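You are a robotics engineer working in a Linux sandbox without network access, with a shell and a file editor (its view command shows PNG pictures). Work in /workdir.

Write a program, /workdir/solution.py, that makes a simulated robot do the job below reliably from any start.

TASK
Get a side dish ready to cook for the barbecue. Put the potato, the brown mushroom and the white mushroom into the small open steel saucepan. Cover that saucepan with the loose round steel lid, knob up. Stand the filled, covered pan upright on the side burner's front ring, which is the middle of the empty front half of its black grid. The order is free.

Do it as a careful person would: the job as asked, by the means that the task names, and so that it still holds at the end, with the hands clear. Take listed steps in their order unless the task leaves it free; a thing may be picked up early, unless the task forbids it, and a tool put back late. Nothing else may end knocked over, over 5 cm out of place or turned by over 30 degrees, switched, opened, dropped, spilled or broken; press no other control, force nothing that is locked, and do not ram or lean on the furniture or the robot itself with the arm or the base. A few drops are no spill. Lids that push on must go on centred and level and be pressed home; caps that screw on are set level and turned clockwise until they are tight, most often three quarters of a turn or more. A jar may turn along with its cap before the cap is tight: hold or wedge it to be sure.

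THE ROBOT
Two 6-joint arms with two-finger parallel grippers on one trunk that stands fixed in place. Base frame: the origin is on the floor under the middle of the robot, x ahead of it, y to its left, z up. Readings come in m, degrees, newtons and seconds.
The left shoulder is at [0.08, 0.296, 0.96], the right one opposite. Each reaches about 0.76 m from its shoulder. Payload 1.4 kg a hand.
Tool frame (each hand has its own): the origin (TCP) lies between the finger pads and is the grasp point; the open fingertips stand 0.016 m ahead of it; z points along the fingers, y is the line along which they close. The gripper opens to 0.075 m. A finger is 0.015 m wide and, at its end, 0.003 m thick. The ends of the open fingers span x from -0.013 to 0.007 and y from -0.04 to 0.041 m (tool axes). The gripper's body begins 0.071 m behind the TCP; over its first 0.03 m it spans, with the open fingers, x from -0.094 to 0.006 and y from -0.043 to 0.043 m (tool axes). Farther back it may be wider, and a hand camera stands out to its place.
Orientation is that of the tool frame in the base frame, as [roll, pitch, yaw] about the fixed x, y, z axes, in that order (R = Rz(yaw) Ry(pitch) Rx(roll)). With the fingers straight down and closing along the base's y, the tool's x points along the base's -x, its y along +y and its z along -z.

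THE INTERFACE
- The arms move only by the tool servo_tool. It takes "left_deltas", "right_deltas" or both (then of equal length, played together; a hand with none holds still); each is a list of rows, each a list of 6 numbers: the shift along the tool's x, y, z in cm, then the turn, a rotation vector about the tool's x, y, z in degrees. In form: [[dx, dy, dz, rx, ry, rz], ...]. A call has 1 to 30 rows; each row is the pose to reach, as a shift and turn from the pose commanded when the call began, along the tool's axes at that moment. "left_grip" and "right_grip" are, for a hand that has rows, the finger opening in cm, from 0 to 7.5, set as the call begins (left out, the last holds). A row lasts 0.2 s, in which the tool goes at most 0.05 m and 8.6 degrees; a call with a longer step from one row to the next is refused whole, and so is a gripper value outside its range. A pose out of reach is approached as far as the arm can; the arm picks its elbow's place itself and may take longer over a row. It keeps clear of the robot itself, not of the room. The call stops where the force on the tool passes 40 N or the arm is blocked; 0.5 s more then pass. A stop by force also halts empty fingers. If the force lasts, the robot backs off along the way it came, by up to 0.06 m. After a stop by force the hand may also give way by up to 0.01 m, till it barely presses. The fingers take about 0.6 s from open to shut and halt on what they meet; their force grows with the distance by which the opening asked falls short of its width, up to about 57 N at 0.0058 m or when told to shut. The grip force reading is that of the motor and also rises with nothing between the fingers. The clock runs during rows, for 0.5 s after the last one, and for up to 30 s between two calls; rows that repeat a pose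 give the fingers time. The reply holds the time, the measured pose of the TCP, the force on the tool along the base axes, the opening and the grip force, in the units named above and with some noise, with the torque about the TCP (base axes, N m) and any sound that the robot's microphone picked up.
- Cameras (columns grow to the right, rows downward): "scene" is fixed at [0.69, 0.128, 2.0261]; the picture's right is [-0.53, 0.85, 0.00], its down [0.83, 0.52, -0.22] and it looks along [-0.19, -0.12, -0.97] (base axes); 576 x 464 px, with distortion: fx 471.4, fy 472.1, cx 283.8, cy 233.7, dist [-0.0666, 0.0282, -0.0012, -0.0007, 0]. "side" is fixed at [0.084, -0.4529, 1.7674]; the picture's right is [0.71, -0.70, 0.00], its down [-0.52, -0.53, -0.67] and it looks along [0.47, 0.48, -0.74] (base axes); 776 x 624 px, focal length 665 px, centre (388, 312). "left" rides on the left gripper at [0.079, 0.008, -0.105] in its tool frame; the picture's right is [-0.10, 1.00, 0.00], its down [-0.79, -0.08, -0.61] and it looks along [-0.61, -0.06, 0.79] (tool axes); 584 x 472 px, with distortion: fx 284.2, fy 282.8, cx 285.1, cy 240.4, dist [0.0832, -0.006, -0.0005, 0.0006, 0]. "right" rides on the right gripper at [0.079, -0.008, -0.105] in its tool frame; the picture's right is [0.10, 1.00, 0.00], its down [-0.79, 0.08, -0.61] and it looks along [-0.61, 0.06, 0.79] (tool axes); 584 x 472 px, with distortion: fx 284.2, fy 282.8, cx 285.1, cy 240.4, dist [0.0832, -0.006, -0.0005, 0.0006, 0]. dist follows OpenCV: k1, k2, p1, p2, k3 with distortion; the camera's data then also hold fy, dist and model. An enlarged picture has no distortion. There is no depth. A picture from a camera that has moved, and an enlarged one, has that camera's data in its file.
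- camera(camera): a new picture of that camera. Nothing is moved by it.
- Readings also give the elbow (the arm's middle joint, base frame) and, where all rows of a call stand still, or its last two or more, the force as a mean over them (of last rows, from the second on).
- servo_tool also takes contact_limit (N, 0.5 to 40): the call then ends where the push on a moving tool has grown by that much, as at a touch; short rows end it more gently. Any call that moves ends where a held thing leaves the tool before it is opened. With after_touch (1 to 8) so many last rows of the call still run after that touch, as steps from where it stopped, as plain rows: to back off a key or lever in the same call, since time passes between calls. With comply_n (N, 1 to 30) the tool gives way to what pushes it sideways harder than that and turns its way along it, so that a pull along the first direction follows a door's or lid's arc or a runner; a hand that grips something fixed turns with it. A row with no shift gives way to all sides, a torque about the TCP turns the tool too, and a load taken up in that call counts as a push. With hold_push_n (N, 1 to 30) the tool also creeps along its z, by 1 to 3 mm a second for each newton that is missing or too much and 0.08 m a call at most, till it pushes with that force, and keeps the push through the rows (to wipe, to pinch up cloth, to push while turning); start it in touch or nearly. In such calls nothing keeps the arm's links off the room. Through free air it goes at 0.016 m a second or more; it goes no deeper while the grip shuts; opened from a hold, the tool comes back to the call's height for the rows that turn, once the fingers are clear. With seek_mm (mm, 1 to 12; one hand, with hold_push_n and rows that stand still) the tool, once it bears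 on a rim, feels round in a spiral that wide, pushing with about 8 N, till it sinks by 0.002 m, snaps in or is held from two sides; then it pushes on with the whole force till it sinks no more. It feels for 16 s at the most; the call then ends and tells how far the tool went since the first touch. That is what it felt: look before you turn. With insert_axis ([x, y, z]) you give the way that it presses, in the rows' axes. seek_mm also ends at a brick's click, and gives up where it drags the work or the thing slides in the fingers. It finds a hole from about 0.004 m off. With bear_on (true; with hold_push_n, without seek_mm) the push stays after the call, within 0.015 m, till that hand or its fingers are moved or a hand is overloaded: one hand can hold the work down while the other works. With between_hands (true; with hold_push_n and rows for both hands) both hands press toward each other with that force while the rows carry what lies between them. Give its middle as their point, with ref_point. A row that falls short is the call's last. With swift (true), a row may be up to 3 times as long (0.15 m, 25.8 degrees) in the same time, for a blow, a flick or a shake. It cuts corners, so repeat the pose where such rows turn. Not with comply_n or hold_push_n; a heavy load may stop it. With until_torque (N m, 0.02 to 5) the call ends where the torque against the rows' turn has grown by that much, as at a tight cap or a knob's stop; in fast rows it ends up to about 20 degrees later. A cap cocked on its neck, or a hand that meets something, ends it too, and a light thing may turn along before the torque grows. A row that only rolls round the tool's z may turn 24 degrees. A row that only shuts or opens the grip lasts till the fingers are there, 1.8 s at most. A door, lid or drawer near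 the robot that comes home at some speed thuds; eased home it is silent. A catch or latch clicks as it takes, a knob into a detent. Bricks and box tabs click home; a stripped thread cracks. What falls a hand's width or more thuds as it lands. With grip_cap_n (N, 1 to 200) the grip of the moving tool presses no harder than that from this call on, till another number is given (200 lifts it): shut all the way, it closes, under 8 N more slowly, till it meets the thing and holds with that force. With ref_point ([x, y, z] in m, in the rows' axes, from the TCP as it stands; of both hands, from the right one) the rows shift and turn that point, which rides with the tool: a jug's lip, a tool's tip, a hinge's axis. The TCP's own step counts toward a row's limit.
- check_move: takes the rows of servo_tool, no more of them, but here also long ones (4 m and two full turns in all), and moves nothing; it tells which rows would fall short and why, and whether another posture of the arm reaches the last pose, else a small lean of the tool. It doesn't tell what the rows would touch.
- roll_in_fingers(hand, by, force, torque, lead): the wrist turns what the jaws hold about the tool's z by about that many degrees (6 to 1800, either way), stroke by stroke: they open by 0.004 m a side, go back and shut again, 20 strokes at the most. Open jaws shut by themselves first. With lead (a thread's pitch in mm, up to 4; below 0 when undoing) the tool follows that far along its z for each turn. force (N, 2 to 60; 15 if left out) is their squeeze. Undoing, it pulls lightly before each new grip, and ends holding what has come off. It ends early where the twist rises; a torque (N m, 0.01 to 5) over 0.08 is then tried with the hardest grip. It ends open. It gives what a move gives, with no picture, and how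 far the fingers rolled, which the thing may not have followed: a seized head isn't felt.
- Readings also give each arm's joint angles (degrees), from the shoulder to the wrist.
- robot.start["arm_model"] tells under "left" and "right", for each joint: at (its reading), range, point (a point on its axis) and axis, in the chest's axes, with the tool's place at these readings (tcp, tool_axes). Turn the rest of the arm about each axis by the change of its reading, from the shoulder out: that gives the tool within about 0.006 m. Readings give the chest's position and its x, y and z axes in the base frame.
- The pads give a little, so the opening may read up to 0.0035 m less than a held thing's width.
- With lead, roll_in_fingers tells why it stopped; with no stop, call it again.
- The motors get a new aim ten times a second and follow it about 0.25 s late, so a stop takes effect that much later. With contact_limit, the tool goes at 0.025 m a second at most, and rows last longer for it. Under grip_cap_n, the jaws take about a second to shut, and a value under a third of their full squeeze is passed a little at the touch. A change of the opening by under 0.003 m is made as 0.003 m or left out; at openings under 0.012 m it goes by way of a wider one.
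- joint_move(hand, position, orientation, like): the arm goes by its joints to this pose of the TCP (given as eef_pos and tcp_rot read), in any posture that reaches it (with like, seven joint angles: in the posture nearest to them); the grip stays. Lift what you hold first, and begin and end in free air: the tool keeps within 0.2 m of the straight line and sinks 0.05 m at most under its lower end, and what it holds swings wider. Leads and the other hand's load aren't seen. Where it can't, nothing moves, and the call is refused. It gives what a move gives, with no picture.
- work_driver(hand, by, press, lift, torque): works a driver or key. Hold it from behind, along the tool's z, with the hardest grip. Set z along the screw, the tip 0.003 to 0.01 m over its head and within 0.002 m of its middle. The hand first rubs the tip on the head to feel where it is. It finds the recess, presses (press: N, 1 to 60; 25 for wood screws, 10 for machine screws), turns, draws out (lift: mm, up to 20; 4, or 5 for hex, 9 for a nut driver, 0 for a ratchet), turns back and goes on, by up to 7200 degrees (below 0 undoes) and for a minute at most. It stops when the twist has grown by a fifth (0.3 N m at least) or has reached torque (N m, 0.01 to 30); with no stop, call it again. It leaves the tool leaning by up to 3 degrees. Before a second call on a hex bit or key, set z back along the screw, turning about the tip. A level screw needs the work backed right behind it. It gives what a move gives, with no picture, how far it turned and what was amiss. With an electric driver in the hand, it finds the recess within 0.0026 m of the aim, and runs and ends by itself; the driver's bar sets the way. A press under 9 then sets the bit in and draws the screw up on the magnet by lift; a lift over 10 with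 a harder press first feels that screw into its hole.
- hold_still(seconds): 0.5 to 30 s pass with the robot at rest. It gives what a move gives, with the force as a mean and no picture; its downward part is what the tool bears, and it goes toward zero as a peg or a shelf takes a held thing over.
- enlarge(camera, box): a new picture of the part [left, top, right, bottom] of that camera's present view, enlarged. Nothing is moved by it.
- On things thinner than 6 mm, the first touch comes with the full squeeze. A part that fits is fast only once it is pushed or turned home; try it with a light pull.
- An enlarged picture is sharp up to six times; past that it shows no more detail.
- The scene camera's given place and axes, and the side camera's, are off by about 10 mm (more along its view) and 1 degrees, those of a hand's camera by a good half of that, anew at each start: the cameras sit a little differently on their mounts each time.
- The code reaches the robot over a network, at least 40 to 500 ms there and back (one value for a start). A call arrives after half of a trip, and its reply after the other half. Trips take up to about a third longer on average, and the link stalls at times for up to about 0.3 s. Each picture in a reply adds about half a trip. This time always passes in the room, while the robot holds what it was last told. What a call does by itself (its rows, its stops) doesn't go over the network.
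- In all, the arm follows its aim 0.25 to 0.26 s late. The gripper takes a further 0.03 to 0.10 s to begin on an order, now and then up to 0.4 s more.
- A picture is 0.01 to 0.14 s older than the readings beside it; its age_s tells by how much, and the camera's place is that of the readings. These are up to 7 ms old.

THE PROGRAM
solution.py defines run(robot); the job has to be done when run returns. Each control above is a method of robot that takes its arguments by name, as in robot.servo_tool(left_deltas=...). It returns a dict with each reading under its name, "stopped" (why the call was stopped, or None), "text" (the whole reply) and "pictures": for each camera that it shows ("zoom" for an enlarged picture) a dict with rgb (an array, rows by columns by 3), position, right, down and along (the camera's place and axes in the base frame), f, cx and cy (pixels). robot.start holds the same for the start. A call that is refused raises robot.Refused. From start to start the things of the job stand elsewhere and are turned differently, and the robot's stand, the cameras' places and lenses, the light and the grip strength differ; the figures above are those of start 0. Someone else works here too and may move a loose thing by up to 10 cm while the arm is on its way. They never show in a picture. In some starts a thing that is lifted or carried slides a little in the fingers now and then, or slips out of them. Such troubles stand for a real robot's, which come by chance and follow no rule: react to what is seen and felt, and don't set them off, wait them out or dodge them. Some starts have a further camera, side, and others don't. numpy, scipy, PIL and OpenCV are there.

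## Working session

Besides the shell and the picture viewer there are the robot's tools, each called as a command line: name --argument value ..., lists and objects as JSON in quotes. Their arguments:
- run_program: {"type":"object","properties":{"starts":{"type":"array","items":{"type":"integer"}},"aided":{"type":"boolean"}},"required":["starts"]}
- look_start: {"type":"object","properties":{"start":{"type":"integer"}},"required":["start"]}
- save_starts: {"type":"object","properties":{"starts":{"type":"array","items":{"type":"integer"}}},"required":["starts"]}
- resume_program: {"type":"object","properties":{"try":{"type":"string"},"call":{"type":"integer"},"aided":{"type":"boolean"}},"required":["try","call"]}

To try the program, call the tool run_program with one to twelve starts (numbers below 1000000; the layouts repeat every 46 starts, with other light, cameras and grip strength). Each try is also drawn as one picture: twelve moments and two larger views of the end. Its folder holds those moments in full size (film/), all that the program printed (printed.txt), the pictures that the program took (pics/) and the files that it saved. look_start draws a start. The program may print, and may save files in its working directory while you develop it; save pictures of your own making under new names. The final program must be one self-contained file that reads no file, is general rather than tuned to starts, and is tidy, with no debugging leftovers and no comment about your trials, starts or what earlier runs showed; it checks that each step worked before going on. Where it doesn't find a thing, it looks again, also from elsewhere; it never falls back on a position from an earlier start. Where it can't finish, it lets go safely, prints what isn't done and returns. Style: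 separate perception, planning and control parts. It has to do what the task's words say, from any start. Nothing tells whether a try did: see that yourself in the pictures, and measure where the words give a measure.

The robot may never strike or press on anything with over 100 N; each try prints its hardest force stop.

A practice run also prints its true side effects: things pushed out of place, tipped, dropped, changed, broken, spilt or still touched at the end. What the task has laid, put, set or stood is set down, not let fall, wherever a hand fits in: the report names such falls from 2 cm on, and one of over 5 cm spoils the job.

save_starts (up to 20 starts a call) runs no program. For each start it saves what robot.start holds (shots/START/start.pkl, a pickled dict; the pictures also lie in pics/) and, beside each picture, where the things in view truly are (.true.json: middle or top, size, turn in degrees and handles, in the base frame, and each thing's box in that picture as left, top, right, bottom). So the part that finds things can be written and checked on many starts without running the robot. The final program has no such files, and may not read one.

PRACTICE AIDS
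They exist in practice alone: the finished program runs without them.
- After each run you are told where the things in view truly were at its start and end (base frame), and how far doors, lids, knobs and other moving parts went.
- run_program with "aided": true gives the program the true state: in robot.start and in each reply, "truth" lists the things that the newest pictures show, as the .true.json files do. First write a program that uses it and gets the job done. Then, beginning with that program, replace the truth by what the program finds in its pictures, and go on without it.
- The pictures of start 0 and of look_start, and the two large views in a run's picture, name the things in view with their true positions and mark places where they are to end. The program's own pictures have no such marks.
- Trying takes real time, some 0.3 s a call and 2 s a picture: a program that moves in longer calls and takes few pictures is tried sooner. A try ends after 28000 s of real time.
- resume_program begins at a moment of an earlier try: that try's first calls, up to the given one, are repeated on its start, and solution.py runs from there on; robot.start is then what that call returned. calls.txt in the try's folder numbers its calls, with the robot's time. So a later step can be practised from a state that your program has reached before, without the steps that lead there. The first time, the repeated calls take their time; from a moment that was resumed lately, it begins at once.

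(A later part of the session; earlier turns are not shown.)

```bash
cd /workdir && cat src/d_world.py src/f_control.py
```

```text
# ----------------------------------------------------------------------------------------------
# Perception: where the things and the hands are
# ----------------------------------------------------------------------------------------------

class Belief:
    """The joint covariance of six error terms for each camera, arm and thing."""

    def __init__(self, names):
        self.slots = {name: 6 * k + np.arange(6) for k, name in enumerate(names)}
        self.covariance = np.eye(6 * len(names))

    def rows(self, names):
        return np.concatenate([self.slots[name] for name in names])

    def of(self, names):
        return self.covariance[np.ix_(self.rows(names), self.rows(names))]

    def loosen(self, name, deviations):
        self.covariance[self.slots[name], self.slots[name]] += np.square(deviations)

    def reset(self, name, deviations):
        self.covariance[self.slots[name]] = self.covariance[:, self.slots[name]] = 0
        self.loosen(name, deviations)

    def absorb(self, names, fit):
        """Takes in a fit of some errors and returns what follows from it for all of them."""
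        prior = self.of(names)
        gain = np.linalg.solve(prior, self.covariance[self.rows(names)]).T
        self.covariance -= gain @ (prior - fit.covariance) @ gain.T
        changes = gain @ fit.parameters
        return {name: changes[slot] for name, slot in self.slots.items()}


class World:
    """The best estimate of the things' poses, of the arms' joint errors and of the cameras' mounts.

    Riders are the things in the pan and the lid that closes it; their poses are kept in the pan's frame.
    """
    JOINT_ERROR = np.array([0.8, 1.0, 1.2, 1.5, 1.5, 1.2]) * DEG
    JOINT_PLAY = np.array([0.35, 0.3, 0.35, 0.5, 0.5, 0.5]) * DEG
    WORK_AREA = (0.3, -0.8), (1.1, 0.7)
    LEAST_SEEN, LEAST_SUPPORT, FOUND_SUPPORT = 20, 0.35, 0.55

    def __init__(self, robot, arms):
        self.robot, self.arms, self.things = robot, arms, make_things()
        self.belief = Belief(["scene", *HANDS, *self.things])
        self.belief.reset("scene", spread(10, 16, 0.8, 0.8))
        self.scene = Picture.from_reply(robot.start["pictures"]["scene"])
        self.mounts, self.last_joints, self.riders = {}, {}, {}
        for hand in HANDS:
            self.belief.reset(hand, self.JOINT_ERROR)

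    def __getitem__(self, name):
        if name in self.riders:
            return self.things[name].at(self["saucepan"].pose @ self.riders[name])
        for arm in self.arms.values():
            if arm.load == name:
                return self.things[name].at(arm.pose @ arm.grip)
        return self.things[name]

    def knows(self, name):
        """Whether a thing has a known place of its own."""
        return self.things[name].pose is not None

    def unknown(self):
        return [name for name in self.things if not self.knows(name) and name not in self.riders]

    def is_standing(self, name):
        return self.knows(name) and all(arm.load != name for arm in self.arms.values())

    def contents(self):
        return [self[name] for name in self.riders if name != "lid"]

    def standing(self, *without):
        """The things whose places are known and that no hand holds."""
        names = [name for name in self.things if self.is_standing(name) and name not in without]
        return [self[name] for name in names] + (self.contents() if "saucepan" in names else [])

    def floor_under(self, thing):
        """The level at which a thing would come to rest if it were let go."""
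        if thing.name != "saucepan" and self.knows("saucepan") and self["saucepan"].holds(thing):
            return self["saucepan"].position[2] + (Pan.HEIGHT if thing.name == "lid" else Pan.FLOOR)
        return self["side burner"].floor_under(thing.position)

    def room_for(self, thing, poses):
        """How far a thing at these poses on the counter would be from the other things and from the edges."""
        points = carry(poses, thing.hull)
        return np.minimum(clearance(points, self.standing(thing.name, "side burner")),
                          self["side burner"].from_edges(points).min(axis=-1))

    def put(self, thing, deviations):
        self.forget(thing.name)
        self.things[thing.name] = thing
        self.belief.reset(thing.name, deviations)

    def forget(self, name):
        self.things[name] = self.things[name].at(None)
        self.riders.pop(name, None)
        if name == "lid":
            self.things["saucepan"].lid = None

    def stow(self, thing):
        """From now on the thing goes wherever the pan goes."""
        self.forget(thing.name)
        self.riders[thing.name] = inverse(self["saucepan"].pose) @ thing.pose
        if thing.name == "lid":
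            self.things["saucepan"].lid = thing.at(self.riders["lid"])

    def stow_vegetables(self):
        for name, thing in list(self.things.items()):
            if isinstance(thing, Vegetable) and self.is_standing(name) and self["saucepan"].holds(thing):
                self.stow(thing)

    def calibrate_mount(self, hand, data):
        """Finds the camera's true place on the hand from the outline of the fingers; the best result is kept."""
        arm, picture = self.arms[hand], Picture.from_reply(data)
        nominal = inverse(arm.reading) @ picture.pose
        fitter = OutlineFit(picture, [Fingers(arm.opening)], lambda change: [inverse(nudged(nominal, change))],
                            np.diag(spread(5, 5, 0.5, 0.5) ** 2))
        along = np.r_[nominal[:3, 2], 0, 0, 0]
        fit = max((fitter.search(start=depth * MM * along) for depth in (-10, 0, 10)), key=lambda fit: fit.score)
        if fit.support[0] > self.mounts.get(hand, (None, -1))[1]:
            self.mounts[hand] = nudged(nominal, fit.parameters), fit.support[0]

    def eye(self, camera):
        return self.scene.pose if camera == "scene" else self.arms[camera].pose @ self.mounts[camera][0]

    def take(self, camera, around=None, half_width=0.17):
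        """A new picture, enlarged round a point if one is given, with its camera's best known pose."""
        if around is None:
            picture = Picture.from_reply(self.robot.camera(camera=camera)["pictures"][camera])
        else:
            half = half_width * self.scene.focal[0] / norm(around - self.scene.pose[:3, 3])
            middle = np.clip(self.scene.project(around), half, self.scene.size - half)
            box = [int(edge) for edge in (*(middle - half), *(middle + half))]
            picture = Picture.from_reply(self.robot.enlarge(camera=camera, box=box)["pictures"]["zoom"])
        picture.pose = self.eye(camera)
        for hand, arm in self.arms.items():
            for part in Gripper.convex_parts(arm.opening):
                picture.hide(carry(arm.pose, part), 2 * MM if hand == camera else 6 * MM)
            if hand != camera:
                centres, radii = Gripper.body_balls()
                balls = [*zip(carry(arm.pose, centres), radii), *zip(*arm_balls(hand, arm.joints + arm.offsets))]
                for centre, radius in balls:
                    picture.hide(centre[None], radius + 6 * MM)
        return picture

    def fit(self, picture, camera, names, screens):
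        """The errors of a camera, of the arms and of things that best explain a picture; and their names."""
        holders = {arm.load: hand for hand, arm in self.arms.items() if arm.load in names}
        hands = [hand for hand in HANDS if hand == camera or hand in holders.values()]
        slots = ["scene"] * (camera == "scene") + hands + names

        def placing(errors):
            errors = dict(zip(slots, errors.reshape(-1, 6)))
            tools = {hand: forward(hand, self.arms[hand].joints + self.arms[hand].offsets + errors[hand])
                     for hand in hands}
            eye = inverse(nudged(picture.pose, errors[camera]) if camera == "scene"
                          else tools[camera] @ self.mounts[camera][0])
            return [eye @ (tools[holders[name]] @ nudged(self.arms[holders[name]].grip, errors[name])
                           if name in holders else nudged(self.things[name].pose, errors[name])) for name in names]

        things, screens = [self.things[name] for name in names], [self[name] for name in screens]
        return OutlineFit(picture, things, placing, self.belief.of(slots), screens).search(), slots

    def match(self, picture, camera, names, least_support, screens=()):
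        """Tells of each thing in good view whether it is near its place; if all are, the fit is taken in."""
        fit, slots = self.fit(picture, camera, names, screens)
        verdicts = {name: bool(support >= least_support)
                    for name, seen, support in zip(names, fit.seen, fit.support) if seen >= self.LEAST_SEEN}
        if all(verdicts.values()):
            self.apply(self.belief.absorb(slots, fit))
            picture.pose = self.eye(camera)
        return verdicts

    def correct(self, picture, camera, names, sought):
        """Corrects the estimates by a picture and gives the verdicts; sought things get a second, wider search."""
        for hand, arm in self.arms.items():
            travel = np.abs(arm.joints - self.last_joints.get(hand, 0)).max()
            self.last_joints[hand] = arm.joints
            self.belief.loosen(hand, self.JOINT_PLAY * np.clip(travel / (15 * DEG), 0.4 * (hand == camera), 1.3))
            if arm.load:
                self.belief.loosen(arm.load, self[arm.load].creep)
        names = [name for name in names if self.knows(name) and picture.shows(picture.outline(self[name])[0]).any()]
        for name in names:
            self.belief.loosen(name, spread(0.5, 0, 0, 0.2))
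        verdicts, doubtful = {}, []
        while names and not all((verdicts := self.match(picture, camera, names, self.LEAST_SUPPORT)).values()):
            doubtful += [name for name in verdicts if not verdicts[name]]
            names = [name for name in names if name not in doubtful]
        for name in doubtful:
            verdicts[name] = False
            if name in sought:
                self.belief.loosen(name, spread(10, 3, 3, 10))
                verdicts.update(self.match(picture, camera, [name], self.FOUND_SUPPORT, names))
        return verdicts

    def apply(self, changes):
        self.scene.pose = nudged(self.scene.pose, changes["scene"])
        for name, thing in self.things.items():
            if self.knows(name):
                self.things[name] = thing.at(nudged(thing.pose, changes[name]))
        for hand, arm in self.arms.items():
            arm.offsets = arm.offsets + changes[hand]
            if arm.load:
                arm.grip = nudged(arm.grip, changes[arm.load])

    def look_at(self, name, camera):
        """Looks at a thing and its neighbours. Tells whether it is still there, or None if it is out of sight."""
        spot = self[name].spot
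        names = [other for other in self.things if self.knows(other)
                 and (camera == "scene" if other == "side burner" else norm(self[other].position - spot) < 0.2)]
        return self.correct(self.take(camera, spot if camera == "scene" else None), camera, names, [name]).get(name)

    def find(self, picture):
        """Searches a picture for things whose places are not known, and enters those that it finds."""
        view = picture.from_above(*self.WORK_AREA, 1.5 * MM)
        loose = spread(50, 0.5, 0.2, 5)
        if not self.knows("side burner"):
            for place in likely_places(view, self.things["side burner"], lambda place: True, 1):
                support, burner = fit_place(picture, at_front_end(view, fit_place(picture, place)[1]))
                if support > self.FOUND_SUPPORT:
                    self.put(burner, loose)
        if not self.knows("side burner"):
            return
        burner, others = self["side burner"], self.standing("side burner")

        def allowed(place):
            return (burner.is_work_area(place.position) and place.shows_in(picture)
                    and not any(place.overlaps(other) for other in others))

        def rated(place):
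            """A pan needs a handle, and any outline finds some edges on the grid."""
            floor = burner.floor_under(place.position)
            handle, place = along_handle(view, place) if isinstance(place, Pan) else (0.1, place)
            support, place = fit_place(picture, on_floor(picture, place, floor), others)
            return support + handle - 0.1 - 0.15 * (floor > COUNTER), place

        options = []
        for name in self.unknown():
            fits = map(rated, likely_places(view, self.things[name], allowed, 3))
            options.append([(0, None)] + [(merit, place) for merit, place in fits if merit > self.FOUND_SUPPORT])
        for choice in sorted(itertools.product(*options), key=lambda choice: -sum(merit for merit, _ in choice)):
            places = [place for _, place in choice if place]
            if not any(one.overlaps(other) for one, other in itertools.combinations(places, 2)):
                for place in places:
                    self.put(place, loose)
                return

    def search(self, camera):
        """Checks the known things in a new picture and searches it for the others."""
        picture, names = self.take(camera), list(self.things)
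        if camera == "scene":
            for name, there in self.correct(picture, camera, names, names).items():
                if not there and name != "side burner" and self.is_standing(name):
                    self.forget(name)
        if self.unknown():
            self.find(picture)
            if not self.knows("saucepan") and "lid" in self.riders:
                self.forget("lid")
                self.find(picture)
            self.correct(picture, camera, names if camera == "scene" else names[1:], names)

    def inspect_pan(self):
        """Looks closely from above, to see how the lid sits on the pan or else what lies in it."""
        if "lid" in self.riders:
            self.put(self["lid"], spread(3, 1, 1, 3))
        covered = self.is_standing("lid") and self["saucepan"].holds(self["lid"])
        expected = [] if covered else self.contents()
        for thing in expected:
            self.put(thing, thing.unrest)
        picture, names = self.take("scene", self["saucepan"].position), list(self.things)
        verdicts = self.correct(picture, "scene", names, names)
        unseen = [thing for thing in expected if verdicts.get(thing.name) is False]
        if covered and any(thing.brown and thing.shows_in(picture) for thing in self.contents()):
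            self.forget("lid")
        elif covered and self["saucepan"].is_closed_by(self["lid"]):
            self.stow(self["lid"])
        for thing in unseen:
            self.forget(thing.name)
        if self.unknown():
            self.find(self.take("scene"))
        for thing in unseen:
            if not self.knows(thing.name):
                self.stow(thing)
        self.stow_vegetables()


# ----------------------------------------------------------------------------------------------
# Control: an arm that follows poses, allowing for its joint errors, friction and sag
# ----------------------------------------------------------------------------------------------

class Arm:
    """Joints are as read; with offsets added they are the true ones, and bias is what the command adds."""
    USUAL_OFFSETS = np.array([0, 1.0, -0.5, 1.0, 0, 0]) * DEG
    MOST_ROWS = 30

    def __init__(self, robot, hand):
        self.robot, self.hand = robot, hand
        self.offsets, self.bias = self.USUAL_OFFSETS, np.zeros(6)
        self.load = self.grip = None
        self.weight, self.weight_point = 0.0, np.zeros(3)
        self.note(robot.start)
        self.command = self.joints

    def note(self, reply):
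        self.reading = shift(*reply[f"{self.hand}_eef_pos"])
        self.reading[:3, :3] = Rotation.from_euler("xyz", reply[f"{self.hand}_tcp_rot"], degrees=True).as_matrix()
        self.joints = solve_joints(self.hand, self.reading)[0]
        self.opening, self.pressure = reply[f"{self.hand}_gripper_width"], reply[f"{self.hand}_grip_force"]
        self.posture = reply[f"{self.hand}_joint angles"]

    @property
    def pose(self):
        return forward(self.hand, self.joints + self.offsets)

    def commands_for(self, poses):
        joints = solve_joints(self.hand, poses)[0] - self.offsets
        commands = joints - sag(self.hand, joints, self.weight_point, self.weight) + self.bias
        return np.clip(commands, JOINT_LOW + 1.5 * DEG, JOINT_HIGH - 1.5 * DEG)

    def send(self, commands, opening=None, **options):
        """One call that runs through joint commands."""
        relative = inverse(forward(self.hand, self.command)) @ forward(self.hand, commands)
        turns = Rotation.from_matrix(relative[:, :3, :3]).as_rotvec(degrees=True)
        options[f"{self.hand}_deltas"] = np.column_stack([100 * relative[:, :3, 3], turns]).tolist()
        if opening is not None:
            options[f"{self.hand}_grip"] = float(np.clip(100 * opening, 0, 7.5))
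        reply = self.robot.servo_tool(**options)
        self.note(reply)
        if reply["stopped"] or "out of reach" in reply["text"]:
            self.bias = np.zeros(6)
            self.command = self.commands_for(self.pose)
            self.anchor()
            raise Trouble(f"the {self.hand} arm was stopped")
        self.command = commands[-1]

    def follow(self, poses, speed=0.11, at_once=False):
        """Moves smoothly through true poses at up to that speed, or at once: in a single call."""
        way = np.vstack([np.linspace(self.command, self.commands_for(poses[0]), 8), self.commands_for(poses[1:])])
        frames = forward(self.hand, way)
        steps = np.array([change_between(*pair) for pair in zip(frames, frames[1:])])
        rows = np.r_[0, np.cumsum(np.maximum(norm(steps[:, :3]), 0.25 * norm(steps[:, 3:])) / (0.2 * speed) + 1e-6)]
        calls = 1 if at_once else int(np.ceil(rows[-1] / 22))
        count = min(int(np.ceil(1.25 * rows[-1] / calls)) + 2, self.MOST_ROWS)
        paces = np.minimum(np.minimum(np.arange(count), np.arange(count)[::-1]) + 0.7, 0.2 * count + 1)
        for call in range(calls):
            stops = (call + np.cumsum(paces) / paces.sum()) / calls * rows[-1]
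            self.send(resampled(way, np.interp(stops, rows, np.arange(len(way)))))

    def move(self, pose, speed=0.06):
        self.follow(between(self.pose, pose, np.linspace(0, 1, 12)), speed)

    def settle(self, pose, tolerance=2 * MM, tries=3):
        """Adds to the command until the hand rests at the pose, unless something is in its way."""
        for _ in range(tries):
            start, error = self.pose, change_between(self.pose, pose)
            if max(norm(error[:3]), 0.1 * norm(error[3:])) < tolerance:
                break
            missing = solve_joints(self.hand, pose)[0] - self.joints - self.offsets
            self.bias = self.bias + self.command + 0.8 * missing - self.commands_for(pose)
            self.send(np.linspace(self.command, self.commands_for(pose), 4)[1:])
            if norm(error[:3]) > 0.011 and change_between(start, self.pose)[:3] @ unit(error[:3]) < 0.0015:
                self.relax(self.weight)
                raise Trouble(f"the {self.hand} hand has met something")

    def relax(self, weight=0.0):
        """Takes away all push and pull but that for a weight, so that the hand stays where it is."""
        self.weight, self.bias = weight, np.zeros(6)
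        self.move(self.pose, 0.03)

    def set_fingers(self, opening, force=200.0):
        """A stop does no harm here, since the arm is to stand still anyway."""
        with contextlib.suppress(Trouble):
            self.send(self.command[None], opening, grip_cap_n=force)

    def wait(self, seconds=0.5):
        self.note(self.robot.hold_still(seconds=seconds))

    def presses(self, force):
        """Whether the fingers press harder than that; a reading that is near it is taken thrice."""
        readings = [self.pressure]
        while abs(readings[0] - force) < 0.7 and len(readings) < 3:
            self.wait()
            readings.append(self.pressure)
        return np.mean(readings) > force

    def pinch(self, width):
        """Closes lightly on a soft thing that is at most so wide, in tries that each end a little narrower.

        A fine order given in touch can squeeze hard, so each try opens first and ends with the smallest step.
        """
        free = width
        while free > 0.7 * width:
            self.set_fingers(free + 6.5 * MM)
            self.set_fingers(free + 2 * MM)
            self.set_fingers(self.opening - 2.2 * MM)
            if self.presses(1.5):
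                break
            free = min(free - 0.2 * MM, self.opening)

    def anchor(self):
        """Makes the robot's commanded pose equal to the one kept here."""
        pose = forward(self.hand, self.command)
        angles = Rotation.from_matrix(pose[:3, :3]).as_euler("xyz", degrees=True)
        try:
            self.note(self.robot.joint_move(hand=self.hand, position=pose[:3, 3].tolist(),
                                            orientation=angles.tolist(), like=list(self.posture)))
        except self.robot.Refused:
            self.command = self.joints
```

```bash
cd /workdir && cat src/e_planning.py
```

```text
# ----------------------------------------------------------------------------------------------
# Planning: grasps, placements and ways that the arms can reach and that touch nothing
# ----------------------------------------------------------------------------------------------

def minimise(cost, low, high, size=90, rounds=45, guess=None):
    """Differential evolution in a box; cost takes a stack of parameter rows."""
    random = np.random.default_rng(0)
    pool = random.uniform(low, high, (8 * size, len(low)))
    if guess is not None:
        pool = guess + np.linspace(0, 1, len(pool))[:, None] * (pool - guess)
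    costs = cost(pool)
    for _ in range(rounds):
        order = np.argsort(costs)[:size]
        pool, costs = pool[order], costs[order]
        leader, first, second = (pool[random.integers(n, size=size)] for n in (size // 5, size, size))
        trial = pool + random.uniform(0.3, 0.9, (size, 1)) * (leader - pool + first - second)
        trial = np.clip(np.where(random.random(pool.shape) < 0.9, trial, pool), low, high)
        trial_costs = cost(trial)
        pool = np.where((trial_costs < costs)[:, None], trial, pool)
        costs = np.minimum(trial_costs, costs)
    return costs.min(), pool[np.argmin(costs)]


def strain(margin, wanted):
    """Nothing where a margin is as large as wanted, 1 where half of it is left, and steep from there."""
    missing = 2 * np.maximum(1 - margin / wanted, 0)
    return np.where(missing < 2, 0.5 * (missing ** 2 + missing ** 4), 18 * missing - 26)


def arm_strain(hand, poses, opening, obstacles, gaps):
    """The strain of reach and of clearance; gaps are those wanted for the fingers and for the rest of the arm."""
    joints, room = solve_joints(hand, poses)
    fingers = Gripper.finger_points(opening)
    body, body_radii = Gripper.body_balls()
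    arm, arm_radii = arm_balls(hand, joints)
    rest = clearance(np.concatenate([carry(poses, body), arm], axis=-2), obstacles, np.r_[body_radii, arm_radii])
    return strain(room, 8 * MM) + strain(clearance(carry(poses, fingers), obstacles), gaps[0]) + strain(rest, gaps[1])


def sag_strain(hand, poses, load, grips):
    """The robot takes an arm for blocked if it rests too far below its command."""
    joints = solve_joints(hand, poses)[0]
    commands = joints - sag(hand, joints, carry(grips, load.weight_point[None])[..., 0, :], load.weight)
    return strain(0.078 - norm(forward(hand, commands)[..., :3, 3] - poses[..., :3, 3]), 0.035)


def passage_cost(hand, inner, outer, opening, obstacles, gaps, load=None, grip=None):
    """The cost of the straight passage between a pose at a thing and one away from it, for stacks of both."""
    poses = between(inner, outer, (0, 0.18, 0.38, 0.58, 0.78, 1))
    cost = arm_strain(hand, poses, opening, obstacles, gaps)
    if load is not None:
        wanted = np.array([2, 4, 4, 5, 6, 10])[:, None] * MM
        cost += strain(clearance(carry(raised(poses, 3 * MM) @ grip, load.hull), obstacles), wanted)
    return 0.5 * cost.max(axis=0) + 0.5 * cost[0]


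def pitched(hand, poses, angle):
    """The poses turned about their own origins so that the fingers point farther out from the arm's base."""
    ray = poses[..., :3, 3] - ARM_BASE[hand]
    facing = turn("z", np.arctan2(ray[..., 1], ray[..., 0]))
    result = facing @ turn("y", -angle) @ np.swapaxes(facing, -1, -2) @ poses
    result[..., :3, 3] = poses[..., :3, 3]
    return result


def drawn_back(hand, poses, back, up):
    ray = unit((poses[..., :3, 3] - ARM_BASE[hand]) * [1, 1, 0])
    return shift(-back * ray[..., 0], -back * ray[..., 1], up) @ poses


def lifted(hand, pose, back, up):
    """The pose drawn back and raised, with the fingers turned outward as far as the arm's reach asks for."""
    options = pitched(hand, np.array([drawn_back(hand, pose, back, up)] * 13), np.arange(13) * 2 * DEG)
    return options[np.argmax(np.minimum(solve_joints(hand, options)[1], 6 * MM))]


class Pick:
    """A family of grasps: the hand's turn, the place in the fingers and the side from which it comes."""
    STAND_OFF, GAPS = 0.06, (6 * MM, 12 * MM)
    low = np.array([-130 * DEG, 0, -118 * DEG, -7 * MM, -12 * MM, 0, -50 * DEG, 0])
    high = np.array([130 * DEG, 100 * DEG, 118 * DEG, 0, 8 * MM, 1, 30 * DEG, 25 * DEG])
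    steps = np.array([8 * DEG, 4 * DEG, 8 * DEG, MM, MM, 0.1, 5 * DEG, 3 * DEG])

    def __init__(self, world, hand, name):
        self.world, self.hand, self.name = world, hand, name
        self.opening = min(world[name].width + 0.022, Gripper.WIDE)

    def poses(self, rows):
        """The hand's poses at the thing and at the stand-off from which it comes."""
        thing = self.world[self.name]
        yaw, tilt, roll, across, ahead, along, side, pitch = rows.T
        centres = carry(thing.pose, thing.grip_points(along))
        grasps = shift(*centres.T) @ tool_turn(yaw, tilt, roll) @ shift(-across, 0, -ahead)
        stand_offs = grasps @ shift(self.STAND_OFF * np.sin(side), 0, -self.STAND_OFF * np.cos(side))
        return grasps, pitched(self.hand, stand_offs, pitch)

    def cost(self, rows):
        thing, (grasps, stand_offs) = self.world[self.name], self.poses(rows)
        _, _, _, across, ahead, _, side, pitch = rows.T
        manner = ((across + 4 * MM) / (6 * MM)) ** 2 + ((ahead + 3 * MM) / (12 * MM)) ** 2 + 0.3 * side ** 2 + pitch ** 2
        view = strain(carry(grasps, Gripper.CAMERA[None])[:, 0, 2] - COUNTER - 0.01, 0.025)
        return (manner + view + thing.grip_cost(inverse(thing.pose) @ grasps)
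                + passage_cost(self.hand, grasps, stand_offs, self.opening, self.world.standing(), self.GAPS))


class Place:
    """A family of placements. Subclasses give the thing's poses, their cost and the rise to the entry above them.

    The last two numbers of a row tell how far the entry is drawn back and turned outward.
    """
    base, GAPS, LOOSENING = "side burner", (6 * MM, 14 * MM), 18 * MM

    def __init__(self, world, hand, name):
        self.world, self.hand, self.name = world, hand, name
        self.opening = min(world[name].width + self.LOOSENING, Gripper.WIDE)

    def poses(self, rows, grips=None):
        """The hand's poses at the release and at the entry."""
        goals = self.goals(rows)
        releases = goals @ inverse(self.world.arms[self.hand].grip if grips is None else grips)
        entries = drawn_back(self.hand, releases, rows[:, -2], self.rise(goals))
        return releases, pitched(self.hand, entries, rows[:, -1])

    def obstacles(self):
        return self.world.standing(self.name)

    def rise(self, goals):
        return 0.04

    def exits(self, releases, entries):
        return releases @ shift(0, 0, -0.06)

    def goal_cost(self, goals):
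        return 0.0

    def rest_level(self, goals):
        """The height at which the thing comes to rest."""
        return goals[..., 2, 3]

    def cost(self, rows, grips=None):
        grips = self.world.arms[self.hand].grip if grips is None else grips
        thing, obstacles = self.world[self.name], self.obstacles()
        releases, entries = self.poses(rows, grips)
        manner = (rows[:, -2] / 0.1) ** 2 + rows[:, -1] ** 2
        leaving = arm_strain(self.hand, self.exits(releases, entries), self.opening, obstacles, self.GAPS)
        return (manner + self.goal_cost(self.goals(rows)) + sag_strain(self.hand, entries, thing, grips) + 0.3 * leaving
                + passage_cost(self.hand, releases, entries, self.opening, obstacles, self.GAPS, thing, grips))


class IntoPan(Place):
    """As deep in the pan as the hand can go."""
    base, words, GAPS, LOOSENING = "saucepan", "in the saucepan", (4 * MM, 8 * MM), 7 * MM
    low = np.array([-0.043, -0.043, 0, -2 * np.pi, -40 * DEG, -40 * DEG, 0, 0])
    high = np.array([0.043, 0.043, 0.06, 2 * np.pi, 40 * DEG, 40 * DEG, 0.06, 30 * DEG])
    steps = np.array([6 * MM, 6 * MM, 8 * MM, 15 * DEG, 15 * DEG, 15 * DEG, 10 * MM, 4 * DEG])

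    def obstacles(self):
        hollow = HollowPan("saucepan", self.world["saucepan"].pose)
        return self.world.standing(self.name, "saucepan") + [hollow] + self.world.contents()

    def floor(self):
        """The pose of the thing when it stands in the middle of the empty pan."""
        return shift(*self.world["saucepan"].position + (Pan.FLOOR + self.world[self.name].rest_height) * UP)

    def goals(self, rows):
        x, y, height, yaw, roll, pitch = rows[:, :6].T
        return self.floor() @ shift(x, y, height) @ turn("z", yaw) @ turn("y", pitch) @ turn("x", roll)

    def rise(self, goals):
        return self.floor()[2, 3] + Pan.HEIGHT + 0.014 - goals[:, 2, 3]

    def exits(self, releases, entries):
        return entries

    def rest_level(self, goals):
        return self.floor()[2, 3]


class PotatoIntoPan(IntoPan):
    """To one side, so that the mushrooms find room beside it."""

    def goal_cost(self, goals):
        middle = inverse(goals) @ self.floor()
        crowding = np.maximum(0.018 - np.abs(middle[:, 1, 3]), 0) / 0.009
        return ((goals[:, 2, 3] - self.floor()[2, 3]) / 0.010) ** 2 + (lean(goals) / (30 * DEG)) ** 2 + crowding ** 2


class MushroomIntoPan(IntoPan):
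    """By the wall, where it comes to lie low and, if it is the first, leaves a low place for the second."""
    BALL, ROUND = 0.023, Pan.BORE - 0.026

    def __init__(self, world, hand, name):
        super().__init__(world, hand, name)
        contents = world.contents()
        spots = world["saucepan"].position + self.ROUND * spokes(72, -np.pi, np.pi)
        heights = np.arange(Pan.FLOOR + self.BALL, 0.13, 0.002)
        columns = spots[:, None, None] + heights[:, None, None] * UP
        rests = np.max(np.where(clearance(columns, contents) < self.BALL, heights, heights[0]), axis=1)
        apart = norm(spots[:, None] - spots) > 2.15 * self.BALL
        highest = np.maximum(rests, np.where(apart, rests, np.inf).min(axis=1)) if len(contents) < 2 else rests
        self.rests = rests + world["saucepan"].position[2]
        self.spot_costs = 3 * strain(Pan.HEIGHT - self.BALL - highest + 0.004, 0.025) + (rests - heights[0]) / 0.02

    def look_up(self, table, goals):
        offsets = goals - self.floor()
        spots = (np.arctan2(offsets[..., 1, 3], offsets[..., 0, 3]) + np.pi) / (2 * np.pi) * len(table) - 0.5
        return np.interp(spots, np.arange(len(table)), table, period=len(table))

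    def rest_level(self, goals):
        return self.look_up(self.rests, goals)

    def goal_cost(self, goals):
        radius, fall = norm((goals - self.floor())[:, :2, 3]), goals[:, 2, 3] - self.rest_level(goals)
        return (self.look_up(self.spot_costs, goals) + ((radius - self.ROUND) / 0.007) ** 2 + (fall / 0.009) ** 2
                + (lean(goals) / (50 * DEG)) ** 2)


class OnSpot(Place):
    """Level on a spot, and turned as little as the arm allows."""
    low, high = np.array([-2 * np.pi, 0, 0]), np.array([2 * np.pi, 0.03, 0])
    steps = np.array([10 * DEG, 10 * MM, DEG])

    def goals(self, rows):
        return shift(*self.spot()) @ turn("z", rows[:, 0])

    def goal_cost(self, goals):
        return (wrap(heading(goals) - heading(self.world[self.name].pose)) / (120 * DEG)) ** 2


class OnPan(OnSpot):
    base, words = "saucepan", "on the saucepan"
    high = np.array([2 * np.pi, 0.04, 8 * DEG])

    def spot(self):
        return self.world["saucepan"].position + Pan.HEIGHT * UP


class OnRing(OnSpot):
    words, LOOSENING = "on the front ring", 32 * MM

    def spot(self):
        return self.world["side burner"].ring


class OnCounter(Place):
    """On a free part of the counter where the hand can take the thing again with ease."""
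    low, high = np.array([0.35, -0.7, -2 * np.pi, 0, 0]), np.array([0.9, 0.4, 2 * np.pi, 0.04, 10 * DEG])
    steps = np.array([5 * MM, 5 * MM, 10 * DEG, 10 * MM, 3 * DEG])

    def goals(self, rows):
        return shift(rows[:, 0], rows[:, 1], COUNTER + self.world[self.name].rest_height) @ turn("z", rows[:, 2])

    def goal_cost(self, goals):
        thing, spots = self.world[self.name], goals[:, :3, 3]
        rays = (spots - ARM_BASE[self.hand]) * [1, 1, 0]
        askew = np.sum(unit(rays) * goals[:, :3, 1], axis=1) * isinstance(thing, Potato)
        return (((norm(rays) - 0.54) / 0.06) ** 2 + (askew / 0.4) ** 2 + (norm(spots - thing.position) / 0.25) ** 2
                + strain(self.world.room_for(thing, goals), 0.035))


class Transfer:
    """A family of grasps, each together with the placement that follows it."""

    def __init__(self, world, hand, name, place_kind):
        self.pick, self.place = pick, place = Pick(world, hand, name), place_kind(world, hand, name)
        self.world, self.hand, self.name, self.opening = world, hand, name, pick.opening
        self.low, self.high = np.r_[pick.low, place.low], np.r_[pick.high, place.high]
        self.steps = np.r_[pick.steps, place.steps]

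    def split(self, rows):
        return np.split(rows, [len(Pick.low)], axis=-1)

    def poses(self, rows):
        return self.pick.poses(self.split(rows)[0])

    def cost(self, rows):
        pick_rows, place_rows = self.split(rows)
        grips = inverse(self.pick.poses(pick_rows)[0]) @ self.world[self.name].pose
        return self.pick.cost(pick_rows) + self.place.cost(place_rows, grips)


class Slide:
    """A family of ways to draw a far lid nearer: the fingertips nip the near edge of its knob from above and below."""
    name, opening, SQUEEZE, GAPS = "lid", 0.025, 10.0, (6 * MM, 12 * MM)
    KNOB_PLACE, WANTED_RADIUS = np.array([2, 0, 19]) * MM, 0.63
    low, high = np.array([-130, 60, -100, -45]) * DEG, np.array([130, 82, 100, 45]) * DEG
    steps = np.array([8, 4, 5, 5]) * DEG

    def __init__(self, world, hand):
        self.world, self.hand = world, hand

    def poses(self, rows):
        knob = self.world["lid"].position + (Lid.KNOB_HEIGHT - 2 * MM) * UP
        nips = shift(*knob) @ tool_turn(*rows[:, :3].T) @ shift(*-self.KNOB_PLACE)
        return nips, nips @ shift(0, 0, -0.05)

    def pulls(self, rows):
        ray = (self.world["lid"].position - ARM_BASE[self.hand]) * [1, 1, 0]
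        length = max(norm(ray) - self.WANTED_RADIUS, 0.03)
        return shift(*(turn("z", rows[:, 3])[:, :3, :3] @ unit(ray) * -length).T)

    def cost(self, rows):
        (nips, stand_offs), pulls = self.poses(rows), self.pulls(rows)
        lid, others = self.world["lid"], self.world.standing("lid")
        manner = ((np.abs(rows[:, 2]) - 90 * DEG) / (5 * DEG)) ** 2 + ((rows[:, 1] - 75 * DEG) / (10 * DEG)) ** 2
        return (manner + (rows[:, 3] / (30 * DEG)) ** 2 + strain(self.world.room_for(lid, pulls @ lid.pose), 0.03)
                + passage_cost(self.hand, nips, stand_offs, self.opening, others, self.GAPS)
                + passage_cost(self.hand, pulls @ nips, pulls @ stand_offs, self.opening, others, self.GAPS))


def plan(family):
    """The cost and the row of the best member of a family."""
    return minimise(family.cost, family.low, family.high, rounds=7 * len(family.low))


def replan(family, row):
    """The cost and the row of the best member of a family near a given one, by what is known now."""
    low, high = np.maximum(family.low, row - family.steps), np.minimum(family.high, row + family.steps)
    return minimise(lambda rows: family.cost(rows) + 0.1 * np.sum(((rows - row) / family.steps) ** 2, axis=1),
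                    low, high, size=30, rounds=20, guess=row)


def plan_way(hand, start, end, opening, obstacles, load=None, grip=None):
    """Poses from start to end: a straight line in the joints, bowed so as to keep clear of things."""
    first, last = solve_joints(hand, np.array([start, end]))[0]

    def ways(rows, count):
        part = np.linspace(0, 1, count)[:, None, None]
        bows = np.sin(np.pi * part) * rows[:, :6] + 0.5 * np.sin(2 * np.pi * part) * rows[:, 6:]
        return first + part * (last - first) + bows

    def cost(rows):
        joints = ways(rows, 26)[1:-1]
        poses = forward(hand, joints)
        total = arm_strain(hand, poses, opening, obstacles, (20 * MM, 24 * MM))
        total += strain(joints[..., 2] - JOINT_LOW[2], 10 * DEG)
        if load is not None:
            total += strain(clearance(carry(poses @ grip, load.hull), obstacles), 18 * MM)
            total += load.stays_level * (lean(poses @ grip) / (6 * DEG)) ** 2
        return total.max(axis=0) + total.mean(axis=0) + np.sum(rows ** 2, axis=1)

    best = np.zeros(12)
    least = cost(best[None])[0]
    if least > 0.2:
        reach = np.tile([15, 25, 30, 30, 20, 25], 2) * DEG
        least, best = minimise(cost, -reach, reach, size=40, rounds=35, guess=best)
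    return least, forward(hand, ways(best[None], 40)[:, 0])
```

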